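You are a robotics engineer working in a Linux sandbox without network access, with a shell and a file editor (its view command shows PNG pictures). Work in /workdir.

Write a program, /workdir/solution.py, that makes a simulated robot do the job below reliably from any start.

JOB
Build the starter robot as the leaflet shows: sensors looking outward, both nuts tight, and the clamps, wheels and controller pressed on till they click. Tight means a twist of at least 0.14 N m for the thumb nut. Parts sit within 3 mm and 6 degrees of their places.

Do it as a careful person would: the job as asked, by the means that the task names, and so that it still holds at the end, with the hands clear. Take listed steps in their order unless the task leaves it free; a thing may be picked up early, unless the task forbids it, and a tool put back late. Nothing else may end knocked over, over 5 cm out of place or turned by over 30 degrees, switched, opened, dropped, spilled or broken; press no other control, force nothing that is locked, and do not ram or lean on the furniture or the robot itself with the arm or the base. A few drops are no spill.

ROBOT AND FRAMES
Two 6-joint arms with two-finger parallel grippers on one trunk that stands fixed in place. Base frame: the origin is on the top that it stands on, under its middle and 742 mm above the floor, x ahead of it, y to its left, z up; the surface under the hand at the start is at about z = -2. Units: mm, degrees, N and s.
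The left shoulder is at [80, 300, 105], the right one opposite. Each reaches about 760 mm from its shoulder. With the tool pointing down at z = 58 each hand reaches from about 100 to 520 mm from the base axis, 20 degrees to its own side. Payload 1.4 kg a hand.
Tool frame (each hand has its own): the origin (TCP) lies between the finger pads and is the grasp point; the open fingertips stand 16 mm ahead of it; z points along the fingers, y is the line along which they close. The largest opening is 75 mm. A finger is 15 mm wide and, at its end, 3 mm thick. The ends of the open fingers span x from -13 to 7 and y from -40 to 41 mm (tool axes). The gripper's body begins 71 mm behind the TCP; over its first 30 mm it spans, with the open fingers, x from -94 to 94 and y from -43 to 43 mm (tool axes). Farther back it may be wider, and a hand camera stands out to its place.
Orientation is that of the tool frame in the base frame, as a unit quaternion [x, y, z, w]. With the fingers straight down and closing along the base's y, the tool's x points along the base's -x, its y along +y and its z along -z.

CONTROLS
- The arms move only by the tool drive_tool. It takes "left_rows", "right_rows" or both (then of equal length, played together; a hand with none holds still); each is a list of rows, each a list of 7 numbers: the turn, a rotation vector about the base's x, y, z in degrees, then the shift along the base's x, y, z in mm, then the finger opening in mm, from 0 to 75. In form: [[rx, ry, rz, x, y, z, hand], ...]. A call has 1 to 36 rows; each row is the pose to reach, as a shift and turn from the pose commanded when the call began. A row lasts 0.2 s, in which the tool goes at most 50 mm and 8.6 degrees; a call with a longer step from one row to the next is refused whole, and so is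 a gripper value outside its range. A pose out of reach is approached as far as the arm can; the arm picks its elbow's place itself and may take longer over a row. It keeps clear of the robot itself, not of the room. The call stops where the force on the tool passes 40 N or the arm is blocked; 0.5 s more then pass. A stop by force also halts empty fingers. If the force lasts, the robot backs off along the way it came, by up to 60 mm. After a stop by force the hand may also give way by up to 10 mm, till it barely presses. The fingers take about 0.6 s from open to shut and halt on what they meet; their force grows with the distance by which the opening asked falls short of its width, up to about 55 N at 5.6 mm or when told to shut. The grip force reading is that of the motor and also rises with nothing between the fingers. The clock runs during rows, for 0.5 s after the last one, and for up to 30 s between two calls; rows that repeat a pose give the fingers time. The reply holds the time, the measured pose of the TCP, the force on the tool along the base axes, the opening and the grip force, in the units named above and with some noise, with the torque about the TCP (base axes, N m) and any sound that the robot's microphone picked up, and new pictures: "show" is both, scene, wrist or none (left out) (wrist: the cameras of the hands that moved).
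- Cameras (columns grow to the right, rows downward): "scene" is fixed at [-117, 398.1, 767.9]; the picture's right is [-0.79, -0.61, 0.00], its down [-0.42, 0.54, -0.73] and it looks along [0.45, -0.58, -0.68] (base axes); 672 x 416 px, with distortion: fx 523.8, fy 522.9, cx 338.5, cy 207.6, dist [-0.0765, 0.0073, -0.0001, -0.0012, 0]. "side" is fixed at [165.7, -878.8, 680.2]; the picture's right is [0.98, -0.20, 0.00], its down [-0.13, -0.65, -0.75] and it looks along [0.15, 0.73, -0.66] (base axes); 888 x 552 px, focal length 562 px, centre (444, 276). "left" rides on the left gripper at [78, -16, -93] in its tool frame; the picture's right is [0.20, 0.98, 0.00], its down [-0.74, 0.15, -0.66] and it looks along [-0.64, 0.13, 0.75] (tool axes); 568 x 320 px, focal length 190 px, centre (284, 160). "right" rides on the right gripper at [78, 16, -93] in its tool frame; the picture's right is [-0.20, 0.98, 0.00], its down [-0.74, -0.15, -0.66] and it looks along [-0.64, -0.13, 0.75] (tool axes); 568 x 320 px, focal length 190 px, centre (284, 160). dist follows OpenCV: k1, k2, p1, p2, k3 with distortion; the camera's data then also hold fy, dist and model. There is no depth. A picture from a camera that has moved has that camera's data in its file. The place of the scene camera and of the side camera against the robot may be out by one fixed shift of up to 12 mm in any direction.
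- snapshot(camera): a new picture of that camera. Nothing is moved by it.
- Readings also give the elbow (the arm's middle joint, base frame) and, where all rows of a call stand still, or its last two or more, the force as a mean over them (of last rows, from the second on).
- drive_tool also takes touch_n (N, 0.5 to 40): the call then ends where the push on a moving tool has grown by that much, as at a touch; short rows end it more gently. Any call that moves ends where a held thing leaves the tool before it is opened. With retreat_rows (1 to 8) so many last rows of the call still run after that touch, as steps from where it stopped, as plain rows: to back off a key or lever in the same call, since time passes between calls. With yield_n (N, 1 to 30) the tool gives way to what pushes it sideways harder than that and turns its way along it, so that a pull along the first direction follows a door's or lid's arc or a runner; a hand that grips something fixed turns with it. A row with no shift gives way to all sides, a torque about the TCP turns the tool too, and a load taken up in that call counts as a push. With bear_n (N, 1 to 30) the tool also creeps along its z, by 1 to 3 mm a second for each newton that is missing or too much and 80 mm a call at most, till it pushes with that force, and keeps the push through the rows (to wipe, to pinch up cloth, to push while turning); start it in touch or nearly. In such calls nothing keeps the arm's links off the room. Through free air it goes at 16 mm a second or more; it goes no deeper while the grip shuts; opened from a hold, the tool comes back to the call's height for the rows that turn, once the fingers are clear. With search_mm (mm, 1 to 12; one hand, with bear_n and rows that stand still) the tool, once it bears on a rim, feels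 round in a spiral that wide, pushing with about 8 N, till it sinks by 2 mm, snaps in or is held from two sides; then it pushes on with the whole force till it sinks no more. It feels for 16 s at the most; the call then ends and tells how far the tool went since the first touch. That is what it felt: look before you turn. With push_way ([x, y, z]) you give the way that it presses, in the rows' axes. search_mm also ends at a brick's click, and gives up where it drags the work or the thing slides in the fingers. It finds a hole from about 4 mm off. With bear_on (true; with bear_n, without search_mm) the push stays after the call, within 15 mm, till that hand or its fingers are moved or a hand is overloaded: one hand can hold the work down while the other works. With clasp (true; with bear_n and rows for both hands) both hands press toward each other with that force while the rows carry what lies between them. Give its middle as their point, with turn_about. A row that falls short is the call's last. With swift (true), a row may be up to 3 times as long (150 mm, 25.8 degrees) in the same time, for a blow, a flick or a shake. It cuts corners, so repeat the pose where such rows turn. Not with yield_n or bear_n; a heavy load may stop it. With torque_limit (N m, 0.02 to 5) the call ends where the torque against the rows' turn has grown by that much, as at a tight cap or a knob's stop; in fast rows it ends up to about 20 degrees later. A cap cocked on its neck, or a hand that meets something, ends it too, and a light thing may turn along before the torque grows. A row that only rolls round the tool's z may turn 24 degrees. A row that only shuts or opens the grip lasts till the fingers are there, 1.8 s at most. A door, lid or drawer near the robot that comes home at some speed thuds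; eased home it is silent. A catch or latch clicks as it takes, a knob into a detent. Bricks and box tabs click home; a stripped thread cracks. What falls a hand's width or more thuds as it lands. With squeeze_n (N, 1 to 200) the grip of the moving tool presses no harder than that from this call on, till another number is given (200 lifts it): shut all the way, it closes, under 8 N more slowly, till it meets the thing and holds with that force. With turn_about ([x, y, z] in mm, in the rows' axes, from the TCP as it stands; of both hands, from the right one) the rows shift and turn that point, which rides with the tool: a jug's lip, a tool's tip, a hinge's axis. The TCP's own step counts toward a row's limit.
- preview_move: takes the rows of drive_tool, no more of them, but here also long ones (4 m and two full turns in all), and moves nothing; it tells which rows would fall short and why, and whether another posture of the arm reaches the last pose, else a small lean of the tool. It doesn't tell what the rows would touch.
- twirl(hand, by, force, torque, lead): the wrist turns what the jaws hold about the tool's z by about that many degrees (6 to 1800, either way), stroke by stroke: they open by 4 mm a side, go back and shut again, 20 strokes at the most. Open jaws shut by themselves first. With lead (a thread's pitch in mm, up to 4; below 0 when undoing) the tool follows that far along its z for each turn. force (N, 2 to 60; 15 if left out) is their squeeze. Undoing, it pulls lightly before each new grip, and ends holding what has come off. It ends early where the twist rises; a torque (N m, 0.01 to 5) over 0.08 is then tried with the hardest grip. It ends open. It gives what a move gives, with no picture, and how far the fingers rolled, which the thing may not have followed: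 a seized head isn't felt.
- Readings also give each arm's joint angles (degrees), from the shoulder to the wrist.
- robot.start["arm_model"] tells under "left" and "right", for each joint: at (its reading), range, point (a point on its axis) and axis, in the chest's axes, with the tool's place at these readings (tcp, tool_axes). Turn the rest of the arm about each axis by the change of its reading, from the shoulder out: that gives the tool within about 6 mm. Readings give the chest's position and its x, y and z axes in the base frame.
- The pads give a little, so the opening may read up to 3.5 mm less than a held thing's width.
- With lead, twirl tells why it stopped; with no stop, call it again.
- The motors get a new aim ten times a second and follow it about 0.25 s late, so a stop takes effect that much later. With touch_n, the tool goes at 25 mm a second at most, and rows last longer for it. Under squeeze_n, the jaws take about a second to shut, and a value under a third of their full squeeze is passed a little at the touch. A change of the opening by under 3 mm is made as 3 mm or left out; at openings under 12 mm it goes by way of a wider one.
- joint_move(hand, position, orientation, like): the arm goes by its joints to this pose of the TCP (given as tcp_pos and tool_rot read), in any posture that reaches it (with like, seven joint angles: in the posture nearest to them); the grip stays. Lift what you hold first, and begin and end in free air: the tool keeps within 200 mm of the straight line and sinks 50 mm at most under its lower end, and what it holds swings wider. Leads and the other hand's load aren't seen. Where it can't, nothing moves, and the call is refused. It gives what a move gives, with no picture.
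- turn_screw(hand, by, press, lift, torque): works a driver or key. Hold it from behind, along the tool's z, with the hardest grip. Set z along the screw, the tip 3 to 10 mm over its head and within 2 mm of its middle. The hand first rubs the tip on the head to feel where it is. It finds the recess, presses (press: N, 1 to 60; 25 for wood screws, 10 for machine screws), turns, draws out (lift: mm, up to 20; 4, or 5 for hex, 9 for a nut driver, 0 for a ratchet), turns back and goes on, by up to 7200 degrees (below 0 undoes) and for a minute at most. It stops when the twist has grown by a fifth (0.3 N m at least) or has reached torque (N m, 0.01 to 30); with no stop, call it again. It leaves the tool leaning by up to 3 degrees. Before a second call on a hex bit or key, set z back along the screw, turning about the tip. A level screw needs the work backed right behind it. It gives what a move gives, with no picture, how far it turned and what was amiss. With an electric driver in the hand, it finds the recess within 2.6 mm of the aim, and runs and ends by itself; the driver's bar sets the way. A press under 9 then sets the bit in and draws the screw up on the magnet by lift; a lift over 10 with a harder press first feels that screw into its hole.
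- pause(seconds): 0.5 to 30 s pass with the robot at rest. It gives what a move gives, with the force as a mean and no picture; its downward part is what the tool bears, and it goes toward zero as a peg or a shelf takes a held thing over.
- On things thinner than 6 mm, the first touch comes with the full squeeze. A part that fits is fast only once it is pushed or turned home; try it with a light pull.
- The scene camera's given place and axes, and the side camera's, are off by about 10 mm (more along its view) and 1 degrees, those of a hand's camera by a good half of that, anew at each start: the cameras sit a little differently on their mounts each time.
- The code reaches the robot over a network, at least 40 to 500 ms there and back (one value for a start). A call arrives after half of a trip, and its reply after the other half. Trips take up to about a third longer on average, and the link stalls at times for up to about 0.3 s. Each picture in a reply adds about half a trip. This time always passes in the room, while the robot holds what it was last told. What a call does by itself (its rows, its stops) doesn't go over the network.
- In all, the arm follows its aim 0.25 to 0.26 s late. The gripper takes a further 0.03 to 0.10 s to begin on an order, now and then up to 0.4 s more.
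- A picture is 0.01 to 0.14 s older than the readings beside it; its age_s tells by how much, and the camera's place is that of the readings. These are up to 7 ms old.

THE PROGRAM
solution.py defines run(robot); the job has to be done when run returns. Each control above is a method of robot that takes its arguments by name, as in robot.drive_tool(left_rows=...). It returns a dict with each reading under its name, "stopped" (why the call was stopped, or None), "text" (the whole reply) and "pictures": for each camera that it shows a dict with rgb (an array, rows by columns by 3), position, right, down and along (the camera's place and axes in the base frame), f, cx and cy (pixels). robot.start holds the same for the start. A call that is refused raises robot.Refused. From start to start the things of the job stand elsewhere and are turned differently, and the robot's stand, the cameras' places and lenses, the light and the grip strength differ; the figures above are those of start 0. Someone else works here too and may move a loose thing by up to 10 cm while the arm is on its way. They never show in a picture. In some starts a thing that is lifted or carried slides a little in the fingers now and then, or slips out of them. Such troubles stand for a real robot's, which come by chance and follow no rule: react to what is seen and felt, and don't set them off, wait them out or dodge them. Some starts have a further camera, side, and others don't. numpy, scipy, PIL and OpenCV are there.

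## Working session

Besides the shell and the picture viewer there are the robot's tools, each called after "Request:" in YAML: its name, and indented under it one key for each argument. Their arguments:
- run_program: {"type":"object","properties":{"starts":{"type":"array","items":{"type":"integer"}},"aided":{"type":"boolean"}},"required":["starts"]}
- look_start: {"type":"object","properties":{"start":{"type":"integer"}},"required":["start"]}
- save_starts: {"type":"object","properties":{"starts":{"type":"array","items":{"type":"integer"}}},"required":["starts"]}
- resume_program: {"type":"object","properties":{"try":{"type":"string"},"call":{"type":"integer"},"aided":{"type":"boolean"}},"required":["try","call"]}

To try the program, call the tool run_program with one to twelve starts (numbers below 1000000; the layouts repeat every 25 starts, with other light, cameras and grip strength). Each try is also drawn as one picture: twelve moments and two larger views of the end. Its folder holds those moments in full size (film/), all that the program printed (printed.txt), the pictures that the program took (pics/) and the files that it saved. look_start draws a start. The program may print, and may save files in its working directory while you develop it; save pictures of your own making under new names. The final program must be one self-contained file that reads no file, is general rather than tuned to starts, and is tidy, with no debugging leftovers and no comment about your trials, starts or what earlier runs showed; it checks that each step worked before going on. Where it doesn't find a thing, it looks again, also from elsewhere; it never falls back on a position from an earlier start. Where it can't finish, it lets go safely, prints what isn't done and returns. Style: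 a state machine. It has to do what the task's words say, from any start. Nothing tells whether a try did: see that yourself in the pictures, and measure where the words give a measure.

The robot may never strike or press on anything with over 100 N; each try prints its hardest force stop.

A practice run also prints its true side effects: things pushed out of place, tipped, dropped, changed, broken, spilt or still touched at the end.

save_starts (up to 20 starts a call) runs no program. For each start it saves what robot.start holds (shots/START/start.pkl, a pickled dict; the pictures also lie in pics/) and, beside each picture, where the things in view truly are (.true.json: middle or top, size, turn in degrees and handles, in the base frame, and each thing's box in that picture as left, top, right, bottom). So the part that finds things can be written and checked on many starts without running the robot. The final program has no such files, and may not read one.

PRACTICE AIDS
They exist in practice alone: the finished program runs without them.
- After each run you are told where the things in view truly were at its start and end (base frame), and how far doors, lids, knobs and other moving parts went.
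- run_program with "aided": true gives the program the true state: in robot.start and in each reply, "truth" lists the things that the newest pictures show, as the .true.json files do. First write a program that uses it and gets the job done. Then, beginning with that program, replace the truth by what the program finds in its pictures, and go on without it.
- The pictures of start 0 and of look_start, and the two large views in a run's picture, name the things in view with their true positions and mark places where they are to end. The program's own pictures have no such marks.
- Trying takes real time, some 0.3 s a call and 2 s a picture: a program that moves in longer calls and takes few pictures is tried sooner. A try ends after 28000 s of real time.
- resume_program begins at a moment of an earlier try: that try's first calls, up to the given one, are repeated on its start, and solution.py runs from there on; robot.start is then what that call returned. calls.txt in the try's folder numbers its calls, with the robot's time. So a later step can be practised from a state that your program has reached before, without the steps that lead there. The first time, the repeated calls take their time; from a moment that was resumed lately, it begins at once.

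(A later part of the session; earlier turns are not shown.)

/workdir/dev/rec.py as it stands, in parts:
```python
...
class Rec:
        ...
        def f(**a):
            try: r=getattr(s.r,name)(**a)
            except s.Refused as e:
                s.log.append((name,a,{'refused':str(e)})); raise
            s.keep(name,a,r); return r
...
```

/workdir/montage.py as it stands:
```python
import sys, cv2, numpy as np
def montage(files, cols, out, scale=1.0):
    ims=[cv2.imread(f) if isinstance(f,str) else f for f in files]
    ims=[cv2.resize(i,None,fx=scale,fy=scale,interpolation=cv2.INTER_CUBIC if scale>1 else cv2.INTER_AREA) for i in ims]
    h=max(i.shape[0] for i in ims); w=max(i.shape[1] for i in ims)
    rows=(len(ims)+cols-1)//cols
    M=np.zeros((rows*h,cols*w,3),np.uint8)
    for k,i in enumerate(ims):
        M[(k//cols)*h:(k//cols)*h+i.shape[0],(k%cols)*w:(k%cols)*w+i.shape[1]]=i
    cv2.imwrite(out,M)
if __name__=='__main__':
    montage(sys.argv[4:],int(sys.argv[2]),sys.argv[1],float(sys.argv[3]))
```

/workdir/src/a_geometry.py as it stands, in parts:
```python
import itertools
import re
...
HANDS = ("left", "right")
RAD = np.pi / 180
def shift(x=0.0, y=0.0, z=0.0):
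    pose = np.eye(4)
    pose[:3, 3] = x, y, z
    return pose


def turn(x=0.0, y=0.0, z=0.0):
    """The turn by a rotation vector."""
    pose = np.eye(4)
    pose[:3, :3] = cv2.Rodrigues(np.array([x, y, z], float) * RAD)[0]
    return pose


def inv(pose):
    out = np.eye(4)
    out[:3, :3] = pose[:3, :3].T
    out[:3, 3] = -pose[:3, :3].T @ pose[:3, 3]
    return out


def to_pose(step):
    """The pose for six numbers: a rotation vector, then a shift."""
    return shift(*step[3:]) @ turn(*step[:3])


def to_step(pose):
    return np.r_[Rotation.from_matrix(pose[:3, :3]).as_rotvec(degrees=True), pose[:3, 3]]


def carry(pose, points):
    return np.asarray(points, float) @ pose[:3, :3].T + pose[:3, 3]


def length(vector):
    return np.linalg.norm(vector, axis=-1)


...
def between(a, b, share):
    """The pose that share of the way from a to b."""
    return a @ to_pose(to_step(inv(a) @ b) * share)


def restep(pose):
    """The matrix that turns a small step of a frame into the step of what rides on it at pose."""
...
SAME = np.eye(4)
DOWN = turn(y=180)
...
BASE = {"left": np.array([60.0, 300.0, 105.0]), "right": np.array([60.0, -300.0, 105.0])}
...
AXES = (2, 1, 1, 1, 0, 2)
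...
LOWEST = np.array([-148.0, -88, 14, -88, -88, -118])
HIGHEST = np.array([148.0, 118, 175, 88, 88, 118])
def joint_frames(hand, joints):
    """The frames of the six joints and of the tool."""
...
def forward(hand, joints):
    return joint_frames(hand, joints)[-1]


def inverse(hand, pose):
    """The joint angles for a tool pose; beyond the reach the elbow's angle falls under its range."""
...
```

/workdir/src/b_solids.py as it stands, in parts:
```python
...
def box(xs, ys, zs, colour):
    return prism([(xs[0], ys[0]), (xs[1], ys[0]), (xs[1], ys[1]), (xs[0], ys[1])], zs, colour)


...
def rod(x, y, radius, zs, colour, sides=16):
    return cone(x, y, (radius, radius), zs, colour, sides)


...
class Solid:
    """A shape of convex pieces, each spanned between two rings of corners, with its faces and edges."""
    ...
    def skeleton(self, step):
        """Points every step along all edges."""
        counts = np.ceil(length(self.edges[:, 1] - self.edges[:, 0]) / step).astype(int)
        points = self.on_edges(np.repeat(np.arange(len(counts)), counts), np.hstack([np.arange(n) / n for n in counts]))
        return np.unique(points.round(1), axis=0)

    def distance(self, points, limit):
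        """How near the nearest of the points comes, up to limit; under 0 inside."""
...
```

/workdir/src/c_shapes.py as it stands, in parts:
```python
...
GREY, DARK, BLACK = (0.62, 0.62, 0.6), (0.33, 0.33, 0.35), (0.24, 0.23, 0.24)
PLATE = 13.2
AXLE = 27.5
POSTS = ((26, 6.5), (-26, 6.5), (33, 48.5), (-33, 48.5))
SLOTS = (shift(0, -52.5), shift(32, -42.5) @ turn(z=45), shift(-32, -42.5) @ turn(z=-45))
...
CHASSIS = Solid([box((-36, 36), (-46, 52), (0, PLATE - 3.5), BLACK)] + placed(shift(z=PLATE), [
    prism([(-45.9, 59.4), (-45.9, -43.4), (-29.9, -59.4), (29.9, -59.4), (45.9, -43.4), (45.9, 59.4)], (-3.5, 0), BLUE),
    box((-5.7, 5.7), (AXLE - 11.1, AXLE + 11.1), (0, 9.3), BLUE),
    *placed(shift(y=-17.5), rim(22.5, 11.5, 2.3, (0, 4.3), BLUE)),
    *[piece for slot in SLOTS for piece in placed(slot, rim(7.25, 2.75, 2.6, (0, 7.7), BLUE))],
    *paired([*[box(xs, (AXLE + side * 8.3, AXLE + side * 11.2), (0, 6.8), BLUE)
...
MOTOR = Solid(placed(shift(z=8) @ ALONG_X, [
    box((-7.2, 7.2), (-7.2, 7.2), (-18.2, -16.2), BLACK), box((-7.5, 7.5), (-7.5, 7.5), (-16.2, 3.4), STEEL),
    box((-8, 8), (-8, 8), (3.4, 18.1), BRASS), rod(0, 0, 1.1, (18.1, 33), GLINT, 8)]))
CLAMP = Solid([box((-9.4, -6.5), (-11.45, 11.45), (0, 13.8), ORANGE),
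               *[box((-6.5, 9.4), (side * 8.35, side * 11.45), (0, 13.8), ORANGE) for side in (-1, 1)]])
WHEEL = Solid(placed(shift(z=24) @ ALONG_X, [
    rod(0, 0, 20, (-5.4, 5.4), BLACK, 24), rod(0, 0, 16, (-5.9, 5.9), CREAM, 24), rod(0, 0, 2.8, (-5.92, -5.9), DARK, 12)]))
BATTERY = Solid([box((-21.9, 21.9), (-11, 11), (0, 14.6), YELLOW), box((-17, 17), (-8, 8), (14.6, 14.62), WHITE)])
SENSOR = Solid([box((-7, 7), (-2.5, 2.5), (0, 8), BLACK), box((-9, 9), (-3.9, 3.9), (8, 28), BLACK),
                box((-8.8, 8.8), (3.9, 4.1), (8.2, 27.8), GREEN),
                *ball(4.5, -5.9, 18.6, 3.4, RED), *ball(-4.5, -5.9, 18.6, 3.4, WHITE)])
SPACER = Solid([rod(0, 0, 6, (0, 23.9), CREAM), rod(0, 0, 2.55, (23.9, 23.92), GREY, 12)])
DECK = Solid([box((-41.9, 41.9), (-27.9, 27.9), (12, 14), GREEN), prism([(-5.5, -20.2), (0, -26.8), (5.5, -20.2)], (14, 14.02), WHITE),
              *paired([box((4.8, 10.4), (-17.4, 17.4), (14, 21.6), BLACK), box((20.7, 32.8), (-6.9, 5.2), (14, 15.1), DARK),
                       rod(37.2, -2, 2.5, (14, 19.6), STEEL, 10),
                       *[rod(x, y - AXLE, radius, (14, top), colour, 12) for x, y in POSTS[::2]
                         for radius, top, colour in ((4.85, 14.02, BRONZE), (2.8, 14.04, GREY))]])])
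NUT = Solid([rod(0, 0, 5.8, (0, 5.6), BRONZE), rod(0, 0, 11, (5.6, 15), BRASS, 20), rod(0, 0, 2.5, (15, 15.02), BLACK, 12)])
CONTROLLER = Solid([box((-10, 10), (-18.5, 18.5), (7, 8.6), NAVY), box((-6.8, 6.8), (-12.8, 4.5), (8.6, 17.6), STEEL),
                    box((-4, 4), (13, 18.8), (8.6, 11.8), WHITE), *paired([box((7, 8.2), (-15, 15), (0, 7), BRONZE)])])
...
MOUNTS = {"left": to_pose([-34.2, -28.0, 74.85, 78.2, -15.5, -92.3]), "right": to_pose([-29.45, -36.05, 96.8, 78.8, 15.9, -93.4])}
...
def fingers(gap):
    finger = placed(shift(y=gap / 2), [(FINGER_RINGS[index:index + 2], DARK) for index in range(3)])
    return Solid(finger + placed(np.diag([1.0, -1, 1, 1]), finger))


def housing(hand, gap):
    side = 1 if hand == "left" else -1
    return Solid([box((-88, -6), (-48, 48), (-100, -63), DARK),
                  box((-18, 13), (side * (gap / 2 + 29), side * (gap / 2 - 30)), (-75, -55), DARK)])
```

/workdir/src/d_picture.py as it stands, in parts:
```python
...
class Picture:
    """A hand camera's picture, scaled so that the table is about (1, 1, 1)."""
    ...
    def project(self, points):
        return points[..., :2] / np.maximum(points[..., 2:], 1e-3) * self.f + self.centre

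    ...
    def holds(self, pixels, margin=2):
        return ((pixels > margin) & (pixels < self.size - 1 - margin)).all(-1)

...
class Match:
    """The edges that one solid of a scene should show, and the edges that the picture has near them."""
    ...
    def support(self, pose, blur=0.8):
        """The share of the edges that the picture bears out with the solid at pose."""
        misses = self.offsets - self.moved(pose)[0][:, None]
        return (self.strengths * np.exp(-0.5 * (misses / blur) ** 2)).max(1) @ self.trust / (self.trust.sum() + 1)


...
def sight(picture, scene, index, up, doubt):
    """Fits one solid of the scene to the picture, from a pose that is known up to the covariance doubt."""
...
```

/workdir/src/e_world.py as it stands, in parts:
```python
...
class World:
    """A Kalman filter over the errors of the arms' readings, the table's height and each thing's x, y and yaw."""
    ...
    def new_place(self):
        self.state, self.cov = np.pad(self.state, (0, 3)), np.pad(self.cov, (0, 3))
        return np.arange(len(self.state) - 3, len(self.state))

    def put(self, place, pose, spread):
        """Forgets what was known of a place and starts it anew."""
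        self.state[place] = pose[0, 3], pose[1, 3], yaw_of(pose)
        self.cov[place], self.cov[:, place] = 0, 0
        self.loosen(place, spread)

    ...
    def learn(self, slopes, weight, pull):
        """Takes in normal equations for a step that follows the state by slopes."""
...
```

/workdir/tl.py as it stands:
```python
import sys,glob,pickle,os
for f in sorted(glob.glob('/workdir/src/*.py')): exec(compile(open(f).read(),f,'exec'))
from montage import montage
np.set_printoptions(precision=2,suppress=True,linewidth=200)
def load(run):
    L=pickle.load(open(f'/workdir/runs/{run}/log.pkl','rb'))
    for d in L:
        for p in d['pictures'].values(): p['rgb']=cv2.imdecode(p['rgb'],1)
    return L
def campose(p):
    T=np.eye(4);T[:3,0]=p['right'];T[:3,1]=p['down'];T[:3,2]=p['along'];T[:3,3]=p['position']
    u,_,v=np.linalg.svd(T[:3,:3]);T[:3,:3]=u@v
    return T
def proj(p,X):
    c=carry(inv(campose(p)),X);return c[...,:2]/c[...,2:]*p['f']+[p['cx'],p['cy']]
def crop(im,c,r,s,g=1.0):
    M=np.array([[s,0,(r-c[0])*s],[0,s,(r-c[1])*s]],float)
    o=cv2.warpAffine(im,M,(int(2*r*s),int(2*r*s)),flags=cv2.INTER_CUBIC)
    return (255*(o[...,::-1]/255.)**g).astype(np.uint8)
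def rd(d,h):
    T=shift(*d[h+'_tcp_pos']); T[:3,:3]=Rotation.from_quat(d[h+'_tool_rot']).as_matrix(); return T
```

```bash
cd /workdir && sed -e 's/stopped in row \([0-9]*\) (right hand): the force on the tool changed by as much as was asked; the commanded pose now lies on the row.s line, as far along as the tool got/TOUCH\1/g' runs/013_start8/printed.txt | cut -c1-260 | tr -s ' '
```

```text
grip 5.8 [ 329.6 -430.3 85.1] told [ 329.8 -429.9 85.1] dq [-0.1 0.1 -0.1 0.1 0. 0. ] F [-0.15 0.02 -0.16] [0. 0.01 0. ] | None | []
pause 8.2 [ 330.2 -430.5 46.5] told [ 329.8 -429.9 45.1] dq [-0.1 -0.1 -0.2 0.2 -0. -0. ] F [ 0.02 -0.01 0.45] [ 0.04 -0.02 0.02] | None | []
touch 1 5 9.4 [ 329.7 -430.3 46. ] told [ 329.7 -430.3 46. ] dq [ 0. -0. 0. -0. 0. 0.] F [ 0.5 -0.1 -0.5] [-0.01 -0.02 0.05] | TOUCH2 | ["TOUCH2"]
 pause 10.7 [ 329.8 -430.3 45.9] told [ 329.7 -430.3 46. ] dq [ 0. 0. -0. -0. 0. 0.] F [ 0.13 -0.19 0.13] [-0.01 0.01 -0.02] | None | []
 up 11.7 [ 328.5 -429.8 54.4] told [ 329.7 -430.3 56. ] dq [-0. 0.1 0.3 -0.1 -0. -0. ] F [-0.8 0.7 -0.7] [ 0.03 -0.01 -0.01] | None | []
pause 14.0 [ 329.7 -430.4 47.6] told [ 329.8 -429.9 45.1] dq [-0.1 -0.4 -0.1 0.2 -0. -0.1] F [-0.01 -0.15 0.31] [0.01 0.01 0.02] | None | []
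touch 2 2 19.0 [ 330. -430. 11.9] told [ 330. -430. 11.9] dq [-0. -0. 0. -0. -0. -0.] F [ 0.6 -0.8 1.3] [-0.02 0.03 -0.01] | TOUCH20 | ["TOUCH20"]
 pause 20.3 [ 329.8 -430. 11.9] told [ 330. -430. 11.9] dq [-0. -0. 0. 0. -0. -0.] F [ 0.65 -0.48 0.18] [-0.02 0.04 0.02] | None | []
 up 21.3 [ 328.5 -429.7 19.1] told [ 330. -430. 21.9] dq [-0. 0.3 0.4 -0.3 0. -0.1] F [-1. -0.5 -0.4] [-0.02 -0.01 0.01] | None | []
pause 23.7 [ 329.4 -429.6 44. ] told [ 329.8 -429.9 45.1] dq [ 0. 0.1 0.1 -0.1 0. 0. ] F [-0.05 0.12 -0.34] [ 0. -0.01 0.01] | None | []
touch 4 2 28.9 [ 329. -430. 12.5] told [ 329. -430. 12.5] dq [ 0. 0. -0. 0. 0. -0.] F [0. 1.2 0. ] [0.05 0.03 0.02] | TOUCH22 | ["TOUCH22"]
 pause 30.3 [ 329.1 -429.6 12.5] told [ 329. -430. 12.5] dq [ 0.1 -0. 0. -0. -0. 0. ] F [-0.29 0.07 0.06] [-0.01 0.01 -0.02] | None | []
 up 31.3 [ 328.1 -429.9 18.7] told [ 329. -430. 22.5] dq [-0.1 0.5 0.3 -0.4 -0. -0.1] F [-0.4 1.1 -1.6] [ 0.02 -0.01 -0.02] | None | []
pause 33.7 [ 329.2 -429.5 43.4] told [ 329.8 -429.9 45.1] dq [ 0. 0.2 0.2 -0.2 -0. -0. ] F [ 0.17 0.03 -0.34] [ 0.02 0. -0.04] | None | []
touch 4 5 36.5 [ 328.8 -430. 12. ] told [ 328.8 -430. 12. ] dq [ 0. -0. 0. 0. -0. 0.] F [-0.1 -0.6 0.9] [0. 0.02 0.02] | TOUCH10 | ["TOUCH10"]
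 pause 37.8 [ 329. -429.5 12. ] told [ 328.8 -430. 12. ] dq [ 0.1 -0. 0. -0. 0. 0. ] F [-0.49 -0.03 0.2 ] [ 0.04 0. -0.01] | None | []
 up 38.8 [ 328.6 -429.3 18.1] told [ 328.8 -430. 22. ] dq [ 0.1 0.7 0.1 -0.3 -0. 0.1] F [-1. 0.5 0.7] [0.04 0. 0.01] | None | []
pause 41.2 [ 329.3 -429.4 43.1] told [ 329.8 -429.9 45.1] dq [ 0.1 0.2 0.2 -0.2 0. 0. ] F [ 0.01 0.1 -0.48] [-0.03 -0.03 0.02] | None | []
touch 8 2 46.8 [ 328.9 -429.9 12.6] told [ 328.9 -429.9 12.6] dq [ 0. 0. 0. -0. 0. 0.] F [-0.4 -0.7 -0.2] [0.01 0.04 0. ] | TOUCH24 | ["TOUCH24"]
 pause 48.1 [ 328.9 -429.3 11.5] told [ 328.9 -429.9 12.6] dq [ 0.1 0.2 -0. -0. 0. 0. ] F [-0.18 -0.15 1.14] [-0.01 -0.03 0.01] | None | []
 up 49.1 [ 328.4 -429.2 17.6] told [ 328.9 -429.9 22.6] dq [ 0.1 0.6 0.4 -0.6 -0. 0. ] F [ 0.7 -0.2 -0.9] [-0.03 0. 0.01] | None | []
press 6 52.6 [ 331.5 -430.8 19. ] told [ 329.7 -429.9 17.5] dq [-0. -0.1 -0.3 -0. -0. -0.1] F [-0.14 -0.14 0.13] [0.02 0.01 0.03] | None | []
press 3 54.8 [ 330.5 -430.1 16.8] told [ 329.7 -429.9 14.5] dq [ 0. -0.4 -0.1 0.1 -0. -0.1] F [ 0.02 -0.19 0.08] [0. 0.04 0.02] | None | []
press 1 57.1 [ 330.6 -430.5 14.2] told [ 329.7 -429.9 12.5] dq [-0. -0.3 -0.1 0. 0. -0. ] F [-0.23 0.06 0.28] [ 0. 0. -0.01] | None | []
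press 0 59.3 [ 330.6 -430.5 14.2] told [ 329.7 -429.9 11.5] dq [-0. -0.4 -0.2 0.2 0. -0. ] F [ 0.03 -0.14 0.13] [-0.01 -0.02 -0.01] | None | []
press -1 61.6 [ 330.3 -430.3 13.1] told [ 329.7 -429.9 10.5] dq [-0. -0.5 -0.1 0.1 0. -0.1] F [-0.03 -0.11 0.32] [ 0.02 0.01 -0.01] | None | []
press -2 63.8 [ 329.9 -430.1 12.3] told [ 329.7 -429.9 9.5] dq [-0. -0.5 -0. 0.2 0. -0.1] F [-0.41 -0.11 -0.01] [ 0. 0.01 -0.01] | None | []
press -4 66.1 [ 330.5 -430.5 11.5] told [ 329.7 -429.9 7.5] dq [-0. -0.6 -0.3 0.4 0. -0.1] F [ 0.47 -0.5 2.89] [-0.03 0. 0.04] | None | []
press -6 68.3 [ 330.7 -430.5 11.3] told [ 329.7 -429.9 5.5] dq [-0. -0.7 -0.6 0.8 0. -0.1] F [ 0.32 -0.19 3.64] [-0.01 -0.03 0.02] | None | []
press -9 70.5 [ 330.8 -430.5 11.1] told [ 329.7 -429.9 2.5] dq [-0. -1. -0.8 1.3 0. -0.1] F [ 0.6 -0.09 5.46] [ 0.02 -0.02 0.02] | None | []
press -12 72.7 [ 330.6 -430.4 10.9] told [ 329.7 -429.9 -0.5] dq [-0. -1.3 -1.1 1.9 0. -0.1] F [0.71 0.05 6.89] [-0.04 -0.03 0.01] | None | []
press -16 74.9 [ 330.6 -430.3 10.6] told [ 329.7 -429.9 -4.5] dq [ 0. -1.8 -1.4 2.6 0. -0.1] F [ 1.05 -0.97 10.4 ] [ 0.04 -0.05 0. ] | None | []
press -20 77.2 [ 330.6 -430.8 10.1] told [ 329.7 -429.9 -8.5] dq [-0.1 -2.1 -1.8 3.3 -0. -0.1] F [ 0.41 -0.55 12.72] [ 0.02 -0.09 0. ] | None | []
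press -12 79.4 [ 330.4 -431. 10.9] told [ 329.7 -429.9 -0.5] dq [-0.1 -1.4 -0.9 1.7 -0. -0.1] F [0.67 0.05 7.79] [-0.02 -0.02 0.03] | None | []
press -6 81.6 [ 330.5 -430.7 11.4] told [ 329.7 -429.9 5.5] dq [-0.1 -1. -0.3 0.5 -0. -0.1] F [0.29 0.21 3.32] [0.02 0.02 0.01] | None | []
press -2 83.8 [ 329.9 -430.2 11.5] told [ 329.7 -429.9 9.5] dq [-0. -0.6 0.2 -0.2 0. -0.1] F [-0.63 0.55 0.4 ] [ 0. 0.05 -0.01] | None | []
press 2 86.0 [ 329.6 -429.6 13.3] told [ 329.7 -429.9 13.5] dq [ 0.1 -0.3 0.4 -0.4 0. -0. ] F [-0.71 0.2 0. ] [-0.02 -0.02 0.03] | None | []
bear 4 92.0 [ 329.6 -430. 11.2] told [ 329.6 -430. 11.2] dq [ 0. 0. 0. 0. 0. -0.] F [ 0.58 -0.13 4.64] [-0.02 -0.02 0.03] | None | []
 pause 93.4 [ 329.6 -430. 11.2] told [ 329.6 -430. 11.2] dq [ 0. 0. 0. 0. 0. -0.] F [0.78 0.07 4.94] [-0.05 -0.02 0.05] | None | []
 up 94.4 [ 326. -428.8 17.5] told [ 329.6 -430. 26.2] dq [-0.1 0.9 1.1 -1. -0. 0. ] F [ 0. 1.1 -2.7] [-0.01 -0.02 0. ] | None | []
bear 10 100.5 [ 329.9 -430.1 10.6] told [ 329.9 -430.1 10.6] dq [-0. 0. -0. -0. -0. -0.] F [ 0.58 -0.42 8.47] [ 0.01 -0.04 0.01] | None | []
 pause 101.8 [ 329.9 -430.1 10.6] told [ 329.9 -430.1 10.6] dq [-0. 0. -0. -0. -0. -0.] F [ 1.29 -0.49 10.96] [-0.01 -0.04 -0.02] | None | []
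 up 102.8 [ 328.8 -430.2 12. ] told [ 329.9 -430.1 25.6] dq [-0.1 1.1 1.8 -2.7 -0. -0.1] F [ 0.8 -0.3 0.7] [-0.01 0.01 0. ] | None | []
bear 25 108.9 [ 329.8 -430.1 8.8] told [ 329.8 -430.1 8.8] dq [-0. 0. 0. 0. -0. -0.] F [ 0.66 -0.37 17.67] [ 0.05 -0.05 0.03] | None | []
 pause 110.2 [ 329.8 -430.1 8.8] told [ 329.8 -430.1 8.8] dq [-0. 0. 0. 0. -0. -0.] F [ 0.58 -0.81 23.57] [ 0.03 -0.06 0.03] | None | []
 up 111.4 [ 330.1 -429.9 9.8] told [ 329.8 -430.1 23.8] dq [ 0.1 1.2 1.8 -3. -0. -0. ] F [ 0.7 -0.1 14.5] [0.02 0.01 0.03] | None | []
[-25. 4. 112. 23. 0. 0.]
tilt (0, -40) [-0.639 -0.001 -0.769] h=26.0 118.1 [ 432.3 -470.8 23.2] told [ 432.3 -470.8 23.2] dq [ 0. 0. -0. 0. -0. 0.] F [-0.1 -0.6 0.6] [ 0.01 0.06 -0.01] | TOUCH23 | ["TOUCH23"]
[-25. -2. 124. 8. 0. 0.]
tilt (0, -50) [-0.769 0.003 -0.64 ] h=26.7 126.7 [ 433.6 -471.7 24.7] told [ 433.6 -471.7 24.7] dq [ 0. -0. 0. -0. 0. -0.] F [0.2 0.6 0.9] [0.01 0.03 0. ] | TOUCH23 | ["TOUCH23"]
[-25. -6. 135. -9. 0. 0.]
tilt (0, -60) [-0.864 0.002 -0.504] h=39.2 134.5 [ 432.2 -471.5 38. ] told [ 432.2 -471.5 38. ] dq [0. 0. 0. 0. 0. 0.] F [-0.2 -0.3 0. ] [-0.01 0. 0.02] | TOUCH19 | ["TOUCH19"]
[-25. -7. 145. -28. 0. 0.]
tilt (0, -70) [-0.939 0.004 -0.344] h=66.0 140.6 [ 432. -470.3 65.5] told [ 432. -470.3 65.5] dq [-0. 0. 0. -0. -0. -0.] F [0.1 0. 2. ] [ 0.11 0.2 -0.12] | TOUCH12 | ["TOUCH12"]
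[ -50. 9. 107. 81. -48. -113.]
tilt (0, -50) [-0.764 0.005 -0.645] h=18.5 149.6 [ 298.6 -439.2 14.4] told [ 298.6 -439.2 14.4] dq [ 0. -0. 0. 0. -0. 0.] F [-0.8 0.2 0.4] [0.01 0.03 0.01] | TOUCH25 | ["TOUCH25"]
[-14. 27. 93. 77. 37. -63.]
tilt (0, 40) [ 0.642 0.004 -0.766] h=20.9 159.1 [ 328.7 -499.7 17.6] told [ 328.7 -499.7 17.6] dq [0. 0. 0. 0. 0. 0.] F [0.1 0.5 0.2] [ 0.01 0.01 -0.03] | TOUCH25 | ["TOUCH25"]
[-11. 33. 92. 81. 45. -56.]
tilt (0, 50) [ 0.765 0.006 -0.644] h=37.1 167.2 [ 327.5 -500.1 34.3] told [ 327.5 -500.1 34.3] dq [-0. 0. 0. 0. 0. 0.] F [0.8 0.6 0.2] [0.03 0.03 0.02] | TOUCH21 | ["TOUCH21"]
[-10. 39. 90. 88. 52. -47.]
tilt (0, 60) [ 0.864 0.004 -0.503] h=52.1 174.4 [ 326.8 -501.5 49.7] told [ 326.8 -501.5 49.7] dq [-0. -0. 0. -0. 0. 0.] F [ 0. -0.2 -0.5] [ 0.06 -0.03 -0.02] | TOUCH18 | ["TOUCH18"]
[ -9. 46. 87. 97. 58. -35.]
it found no way there; nothing moved
[-51. 28. 93. 80. -52. -26.]
tilt (55, 0) [ 0.006 0.824 -0.567] h=12.3 184.4 [ 328.8 -437.9 9.3] told [ 328.8 -437.9 9.3] dq [ 0. 0. -0. -0. -0. 0.] F [-0.4 0.1 0. ] [ 0.02 0.03 -0.03] | TOUCH27 | ["TOUCH27"]
[-54. 38. 89. 94. -63. -44.]
it found no way there; nothing moved
```

```bash
cd /workdir
python3 - <<'E'
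from tl import *
L=pickle.load(open('runs/013_start8/log.pkl','rb'))
import re
for l in open('runs/013_start8/printed.txt'):
    if l.startswith('press'):
        v=[np.array(x.split(),float) for x in re.findall(r'\[([-\d. ]+)\]',l)]
        q=inverse('right',shift(*v[1])@turn(z=-25)@DOWN)+v[2]; F=joint_frames('right',q)
        tau=np.array([(np.cross(F[-1][:3,3]-f[:3,3],v[3])/1000+v[4])@f[:3,a] for f,a in zip(F,AXES)])
        print(l[:9],tau[1:4],v[2][1:4]*RAD*[80,80,10])
E
cat > src/f_kit.py <<'E'
# ------------------------------------------------------------------ the kit: how its parts lie, are held and go together

PAD = 10.0


@dataclass(eq=False)
class Pinch:
    """Where the pads take a part: they close along the frame's y, and the hand comes from its z if it can."""
    frame: np.ndarray
    width: float
    cost: float = 0.0


@dataclass(eq=False)
class Kind:
    name: str
    solid: Solid
    pinches: list
    twins: list = field(default_factory=lambda: [SAME])
    falls: list = field(default_factory=list)

    def __post_init__(self):
        self.skeleton = self.solid.skeleton(3 if self.solid.radius < 100 else 30)
        self.rests = [SAME] + [shift(*-carry(fall, self.solid.middle)[:2], -carry(fall, self.solid.corners)[:, 2].min()) @ fall
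                               for fall in self.falls]


@dataclass(eq=False)
class Seat:
    """A part's pose on the chassis, how far from it the two first meet, and along which way."""
    kind: Kind
    pose: np.ndarray
    entry: float
    way: tuple = (0, 0, 1)


@dataclass(eq=False)
class Thing:
    """A thing rides at offset on a place of the world, or in the tool of the arm that holds it."""
    kind: Kind
    place: np.ndarray
    offset: np.ndarray
    seat: Seat = None


def spins(axis, count, height=0.0):
    return [shift(z=height) @ turn(**{axis: 360 * index / count}) @ shift(z=-height) for index in range(count)]


ACROSS = turn(z=90)
KINDS = {kind.name: kind for kind in (
    Kind("chassis", CHASSIS, [Pinch(shift(0, POSTS[0][1], PLATE + 23) @ ACROSS, 56.5)]),
    Kind("motor", MOTOR, [Pinch(shift(0, 0, 14.5), 16)], spins("x", 4, 8)),
    Kind("clamp", CLAMP, [Pinch(shift(-6, 0, 6.9) @ turn(y=-90), 23)], spins("x", 2, 6.9), [turn(y=90), turn(y=-90), turn(x=90)]),
    Kind("wheel", WHEEL, [Pinch(shift(z=24), 40), Pinch(shift(z=38) @ ACROSS, 12, 30)], spins("x", 24, 24), [turn(y=90), turn(y=-90)]),
    Kind("battery", BATTERY, [Pinch(shift(z=12), 22), Pinch(shift(z=12) @ ACROSS, 44, 10)], spins("z", 2), [turn(x=90), turn(x=180)]),
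    Kind("sensor", SENSOR, [Pinch(shift(z=20) @ ACROSS, 18)], falls=[turn(x=-93), turn(x=70), turn(y=90), turn(y=-90)]),
    Kind("spacer", SPACER, [Pinch(shift(z=21), 12)], spins("z", 24), [turn(x=90)]),
    Kind("deck", DECK, [Pinch(shift(z=14), 56)], falls=[SAME]),
    Kind("nut", NUT, [Pinch(shift(z=11), 22)], spins("z", 24), [turn(x=180), turn(x=90)]),
    Kind("controller", CONTROLLER, [Pinch(shift(0, -3, 15.8) @ ACROSS, 13.6)], falls=[turn(y=180), turn(y=110), turn(y=-110)]))}

SIDES = ((1, SAME), (-1, turn(z=180)))
SEATS = [Seat(KINDS[name], shift(z=PLATE) @ pose, *rest) for name, pose, *rest in (
    *[("motor", shift(24 * side, AXLE) @ facing, 9.3) for side, facing in SIDES],
    *[("clamp", shift(24 * side, AXLE, 9.6) @ turn(y=90) @ shift(z=-6.9), 16) for side, _ in SIDES],
    *[("wheel", shift(53 * side, AXLE, -16) @ facing, 10, (side, 0, 0)) for side, facing in SIDES],
    ("battery", shift(y=-17.5), 4.3),
    *[("sensor", slot, 7.7) for slot in SLOTS],
    *[("spacer", shift(x, y), 36 if y > AXLE else 29.3) for x, y in POSTS],
    ("deck", shift(0, AXLE, 12), 12),
    *[("nut", shift(x, y, 26), 10) for x, y in POSTS[2:]],
    ("controller", shift(0, AXLE, 26.6), 7))]


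E
cat > src/g_arms.py <<'E'
# ------------------------------------------------------------------ moving one arm

READING_SIGNS = {"left": np.array([-1, 1, 1, 1, -1, -1]), "right": np.ones(6)}
STIFFNESS = np.array([80.0, 80, 80, 10, 10, 10])
WIDE = 75.0


class Trouble(Exception):
    """A step did not work out."""


class Arm:
    """One arm with its readings, its camera and what it holds. Poses given to it are true ones."""

    def __init__(self, hand, world, call):
        self.hand, self.world, self.call = hand, world, call
        self.joints = self.held = self.pinch = self.first_hold = None
        self.gap = self.opening = WIDE
        self.force = self.torque = np.zeros(3)
        self.mount = MOUNTS[hand]

    def read(self, reply):
        angles = np.array(reply[self.hand + "_joint angles"])[[0, 1, 3, 4, 5, 6]] - (0, 0, 0, 0, 90, 0)
        pose = shift(*reply[self.hand + "_tcp_pos"])
        pose[:3, :3] = Rotation.from_quat(reply[self.hand + "_tool_rot"]).as_matrix()
        pose[:3, :3] = between(forward(self.hand, angles * READING_SIGNS[self.hand]), pose, 0.4)[:3, :3]
        joints = inverse(self.hand, pose)
        if self.joints is not None and np.abs(joints - self.joints).max() > 0.3:
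            self.world.travel(self.hand, np.abs(joints - self.joints).max())
        self.joints, self.gap = joints, reply[self.hand + "_finger_gap"]
        self.force = np.array(reply.get(self.hand + "_mean force", reply[self.hand + "_force"]))
        self.torque = np.array(reply[self.hand + "_torque"])

    @property
    def tool(self):
        return self.world.tool(self.hand, self.joints)

    @property
    def camera(self):
        return self.tool @ self.mount

    def joints_for(self, pose):
        return self.world.joints(self.hand, pose)

    def play(self, postures, opening=None, origin=None, show=None, **options):
        """One row for each posture, counted from the posture origin, or else from the one that the arm is in."""
        if opening is not None:
            self.opening = float(np.clip(opening, 0, WIDE))
        poses = [forward(self.hand, joints) for joints in [self.joints if origin is None else origin, *postures]]
        while True:
            start, part, poses = poses[0], poses[1:37], poses[36:]
            rows = [np.r_[to_step(pose @ inv(start))[:3], pose[:3, 3] - start[:3, 3], self.opening].tolist() for pose in part]
            if show and len(poses) < 2:
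                options["show"] = show
            reply = self.call("drive_tool", **{self.hand + "_rows": rows}, **options)
            if len(poses) < 2 or reply["stopped"] or "out of reach" in reply["text"]:
                return reply

    def line(self, goal, pace=20.0, start=None):
        """The postures on the straight way to goal, pace mm apart at most."""
        start = self.tool if start is None else start
        step = to_step(inv(start) @ goal)
        count = int(max(length(step[:3]) / min(8, pace / 2), length(step[3:]) / pace)) + 1
        return [self.joints_for(between(start, goal, (index + 1) / count)) for index in range(count)]

    def move(self, goal, pace=20.0, **options):
        postures = self.line(goal, pace)
        return self.play(postures + postures[-1:] * ("show" in options), **options)

    def grip(self, opening, **options):
        return self.play([self.joints], opening, **options)

    def strained(self, force):
        """The posture to ask for so that the soft joints push with this force where the tool is now."""
        frames = joint_frames(self.hand, self.joints)
        tip = carry(frames[-1], (0, 0, 16))
        torques = np.array([np.cross(tip - frame[:3, 3], force) @ frame[:3, axis] for frame, axis in zip(frames, AXES)])
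        return self.joints + torques / 1000 / STIFFNESS / RAD


E
cat > src/h_room.py <<'E'
# ------------------------------------------------------------------ the room that the arms have

HAND_HULL = Solid([box((-92, 13), (-50, 50), (-110, -55), DARK), box((-88, -55), (-45, 45), (-60, -45), DARK),
                   box((55, 97), (-36, 36), (-130, -82), DARK), rod(-44, 0, 36, (-250, -110), DARK, 8)])
HAND_POINTS = HAND_HULL.skeleton(12)
FIXTURES = Solid([rod(0, 0, 62, (0, 120), DARK), rod(-15, 0, 40, (120, 700), DARK),
                  *[rod(*BASE[hand][:2], 55, (0, 170), DARK) for hand in HANDS],
                  *[box((20, 100), (BASE[hand][1] - 102, BASE[hand][1] + 102), (0, 10), DARK) for hand in HANDS]])
AMPLE = 15.0


def link_points(hand, joints):
    """Points along the middle of an arm, from its shoulder to its camera."""
    frames = joint_frames(hand, joints)
    marks = [frame[:3, 3] for frame in frames[1:5]] + list(carry(frames[-1], [(-50, 0, -70), (0, 0, -25), (55, 0, -95)]))
    return np.vstack([np.linspace(a, b, int(length(b - a) / 35) + 2) for a, b in zip(marks, marks[1:])])


@functools.lru_cache(maxsize=None)
def finger_shape(gap):
    solid = fingers(gap)
    return solid, solid.skeleton(3)


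def gap_between(one, other, pose):
    """The distance between two (solid, points) pairs, the other at pose in the frame of the one."""
    if length(carry(pose, other[0].middle) - one[0].middle) > one[0].radius + other[0].radius + 2 * AMPLE:
        return 2 * AMPLE
    return min(one[0].distance(carry(pose, other[1]), 2 * AMPLE), other[0].distance(carry(inv(pose), one[1]), 2 * AMPLE))


def postures_between(hand, start, goal, pace):
    """Postures evenly spaced in the joints, so that the tool goes about pace mm from one to the next."""
    poses = [forward(hand, joints) for joints in np.linspace(start, goal, 7)]
    steps = np.array([to_step(inv(a) @ b) for a, b in zip(poses, poses[1:])])
    count = int(6 * max(length(steps[:, 3:]).max(), 5.8 * length(steps[:, :3]).max()) / pace) + 1
    return list(np.linspace(start, goal, count + 1)[1:])


class Room:
    """The arms and the things, and the free ways among them."""

    def __init__(self, robot):
        self.robot, self.world, self.things = robot, World(), []
        self.arms = [Arm(hand, self.world, self.call) for hand in HANDS]
        self.take_in(robot.start)

    def take_in(self, reply):
        for arm in self.arms:
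            arm.read(reply)
        return reply

    def call(self, control, **arguments):
        try:
            return self.take_in(getattr(self.robot, control)(**arguments))
        except self.robot.Refused as refusal:
            raise Trouble(f"{control} was refused: {refusal}")

    def other(self, arm):
        return self.arms[arm is self.arms[0]]

    def holder(self, thing):
        return next((arm for arm in self.arms if arm.held is thing), None)

    def pose(self, thing):
        arm = self.holder(thing)
        return (arm.tool if arm else self.world.pose(thing.place)) @ thing.offset

    def add(self, kind, rest, pose, spread):
        thing = Thing(kind, self.world.new_place(), rest)
        self.world.put(thing.place, pose @ inv(rest), spread)
        self.things.append(thing)
        return thing

    def obstacles(self, *ignored):
        return [(thing.kind, self.pose(thing)) for thing in self.things if thing not in ignored and not self.holder(thing)]

    def clearance(self, arm, tool, gap, obstacles, load=None):
        """How many mm the arm has to spare with its tool at this pose; the fingers need none, the rest some."""
        table, back, hand, tips = self.world.table, inv(tool), (HAND_HULL, HAND_POINTS), finger_shape(round(gap))
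        hull = carry(tool, HAND_POINTS)
        spare = [AMPLE, carry(tool, tips[0].corners)[:, 2].min() - table, hull[:, 2].min() - table - 3,
                 FIXTURES.distance(np.vstack([hull, carry(tool, tips[0].corners)]), 2 * AMPLE) - 6]
        if load:
            spare.append(carry(tool @ load.offset, load.kind.solid.corners)[:, 2].min() - table)
        for kind, pose in obstacles:
            shape, tall = (kind.solid, kind.skeleton), kind.name == "leaflet"
            spare += [gap_between(tips, shape, back @ pose) - 8 * tall, gap_between(hand, shape, back @ pose) - 3 - 8 * tall]
            if tall:
                spare.append(kind.solid.distance(carry(inv(pose), link_points(arm.hand, inverse(arm.hand, tool))[:-8]), 80) - 50)
            if load:
                spare.append(gap_between((load.kind.solid, load.kind.skeleton), shape, inv(load.offset) @ back @ pose))
        return min(spare)

    def arms_apart(self, arm, joints):
        other = self.other(arm)
        return length(link_points(arm.hand, joints)[:, None] - link_points(other.hand, other.joints)).min() - 110

    def raised(self, arm, joints, height, reach=None):
        """The posture with the tool lifted to this height, and drawn in to this reach with the fingers down."""
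        if reach:
            drawn_in = inverse(arm.hand, shift(*BASE[arm.hand][:2] + (reach, 0), height) @ DOWN)
            return np.r_[joints[0], drawn_in[1:5], np.clip(joints[5], -60, 60)]
        pose = forward(arm.hand, joints)
        return np.clip(inverse(arm.hand, shift(z=max(height - pose[2, 3], 0)) @ pose), LOWEST + 4, HIGHEST - 4)

    def route(self, arm, goal, gap):
        """Postures that lead to the posture goal through free air."""
        start, obstacles = arm.joints, self.obstacles()

        def spare(joints):
            return self.clearance(arm, self.world.tool(arm.hand, joints), gap, obstacles, arm.held)

        needed = min(10, spare(start) - 1, spare(goal) - 1)
        detours = [[]] + [[self.raised(arm, start, height), *between_, self.raised(arm, goal, height)]
                          for height in (105, 135, 170)
                          for between_ in ([], [self.raised(arm, joints, height, 240) for joints in (start, goal)])]
        for detour in detours:
            marks = [start, *detour, goal]
            if all(spare(joints) >= needed for a, b in zip(marks, marks[1:]) for joints in postures_between(arm.hand, a, b, 16)):
                return [joints for a, b in zip(marks, marks[1:]) for joints in postures_between(arm.hand, a, b, 44) + [b]]
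        raise Trouble(f"the {arm.hand} arm has no free way")

    def travel(self, arm, goal, opening=None, **options):
        """Takes the arm to the posture goal; the other arm first gets out of its way."""
        postures = self.route(arm, goal, max(arm.gap, opening or 0))
        if min(self.arms_apart(arm, joints) for joints in postures) < 70:
            self.park(self.other(arm))
        return self.follow(arm, postures, opening, **options)

    def follow(self, arm, postures, opening=None, **options):
        reply = arm.play(postures, opening, **options)
        if reply["stopped"] or np.abs(arm.joints - postures[-1]).max() > 6:
            raise Trouble(f"the {arm.hand} arm did not arrive")
        return reply

    def park(self, arm):
        outward = np.array([20.0 if arm.hand == "left" else -20.0, 0, 0, 0, 0, 0])
        self.follow(arm, self.route(arm, self.raised(arm, outward, 130, 240), arm.gap))


E
cat > src/i_eyes.py <<'E'
# ------------------------------------------------------------------ keeping track of things with the hand cameras

SEEN = 0.3
FIRM_HOLD = np.array([0.7, 1.2, 0.8, 0.8, 0.2, 0.4])
SLID_HOLD = np.array([2.0, 10.0, 2.0, 4.0, 0.4, 4.0])


class Watcher(Room):
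    def find_mount(self, arm, pictures):
        """Finds how the camera sits on the hand from the fingers in (picture, gap, up) triples."""
        usual = pose = inv(MOUNTS[arm.hand])
        firmness = 1 / np.array([0.4, 0.4, 0.4, 3, 3, 7]) ** 2
        for reach, blur in ((24, 10), (20, 8), (14, 5), (10, 3), (6, 2), (4, 1), (3, 0.6)):
            matches = [Match(picture, [(fingers(gap), pose), (housing(arm.hand, gap), pose)], 0, up, reach)
                       for picture, gap, up in pictures]
            for _ in range(4):
                back = restep(inv(pose))
                weight, pull = (np.mean(terms, 0) for terms in zip(*[match.pull(pose, blur) for match in matches]))
                pose = pose @ to_pose(np.linalg.solve(weight + (back.T * firmness) @ back,
                                                      pull + back.T @ (firmness * to_step(usual @ inv(pose)))))
        arm.mount = inv(pose)

    def in_view(self, arm, picture, farthest):
        """The things that the picture should show, the largest first."""
        sizes = {}
        for thing in self.things:
            middle = carry(inv(arm.camera) @ self.pose(thing), thing.kind.solid.middle)
            size = thing.kind.solid.radius / max(middle[2], 1) * picture.f
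            if middle[2] > 30 and length(middle) < farthest + thing.kind.solid.radius and picture.holds(picture.project(middle), -size / 2):
                sizes[thing] = size
        return sorted(sizes, key=sizes.get, reverse=True)

    def scene(self, arm, things):
        view, hand = inv(arm.camera), inv(arm.mount)
        return ([(thing.kind.solid, view @ self.pose(thing)) for thing in things] +
                [(fingers(arm.gap), hand), (housing(arm.hand, arm.gap), hand)])

    def track(self, arm, picture, things, thing):
        """Fits a thing on the table near where it is expected and learns from it; gives its support."""
        scene, index = self.scene(arm, things), things.index(thing)
        slopes = self.world.slopes(arm.hand, arm.joints, thing.place, self.pose(thing))
        doubt = slopes @ self.world.cov @ slopes.T
        seen = sight(picture, scene, index, arm.camera[2, :3], 2 * doubt)
        if seen.support > SEEN and seen.count > 15:
            self.world.learn(slopes, seen.weight, seen.pull + seen.weight @ to_step(inv(scene[index][1]) @ seen.pose))
        return seen.support

    def track_held(self, arm, picture, things):
        """Fits the thing in the fingers, which may have slid; gives its support."""
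        thing = arm.held
        thing.offset = arm.first_hold
        scene, about_pads = self.scene(arm, things), restep(shift(z=-PAD) @ thing.offset)
        firm, slid = (sight(picture, scene, things.index(thing), arm.camera[2, :3], about_pads * spread ** 2 @ about_pads.T)
                      for spread in (FIRM_HOLD, SLID_HOLD))
        if slid.support > max(SEEN, 1.2 * firm.support):
            arm.first_hold, firm = arm.mount @ slid.pose, slid
        thing.offset = arm.mount @ firm.pose
        return firm.support

    def look(self, arm, reply, *wanted):
        """Takes in the picture of a reply; gives the support of each thing that it tried."""
        picture = Picture(reply["pictures"][arm.hand])
        things = self.in_view(arm, picture, 300)
        loose = [thing for thing in things if not thing.seat and not self.holder(thing) and thing not in wanted]
        supports = {thing: self.track(arm, picture, things, thing) for thing in [*wanted, *loose[:3]] if thing in things}
        if arm.held in things:
            supports[arm.held] = self.track_held(arm, picture, things)
        return collections.defaultdict(float, supports)


E
sed -i 's/^import itertools$/import collections\nimport functools\nimport itertools/' src/a_geometry.py
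```

```text
press 6 5 [-0.01  0.01  0.04] [-0.14 -0.42 -0.  ]
press 3 5 [ 0.   -0.01  0.02] [-0.56 -0.14  0.02]
press 1 5 [-0.06  0.03  0.07] [-0.42 -0.14  0.  ]
press 0 5 [-0.07 -0.08 -0.04] [-0.56 -0.28  0.03]
press -1  [-0.07 -0.05  0.03] [-0.7  -0.14  0.02]
press -2  [0.04 0.12 0.09] [-0.7  -0.    0.03]
press -4  [-0.88 -0.78 -0.05] [-0.84 -0.42  0.07]
press -6  [-1.09 -0.85  0.03] [-0.98 -0.84  0.14]
press -9  [-1.6  -1.24  0.08] [-1.4  -1.12  0.23]
press -12 [-2.03 -1.56  0.1 ] [-1.82 -1.54  0.33]
press -16 [-3.07 -2.47  0.07] [-2.51 -1.95  0.45]
press -20 [-3.7  -2.69  0.31] [-2.93 -2.51  0.58]
press -12 [-2.26 -1.7   0.16] [-1.95 -1.26  0.3 ]
press -6  [-0.92 -0.66  0.12] [-1.4  -0.42  0.09]
press -2  [0.01 0.24 0.26] [-0.84  0.28 -0.03]
press 2 8 [0.04 0.22 0.15] [-0.42  0.56 -0.07]
```

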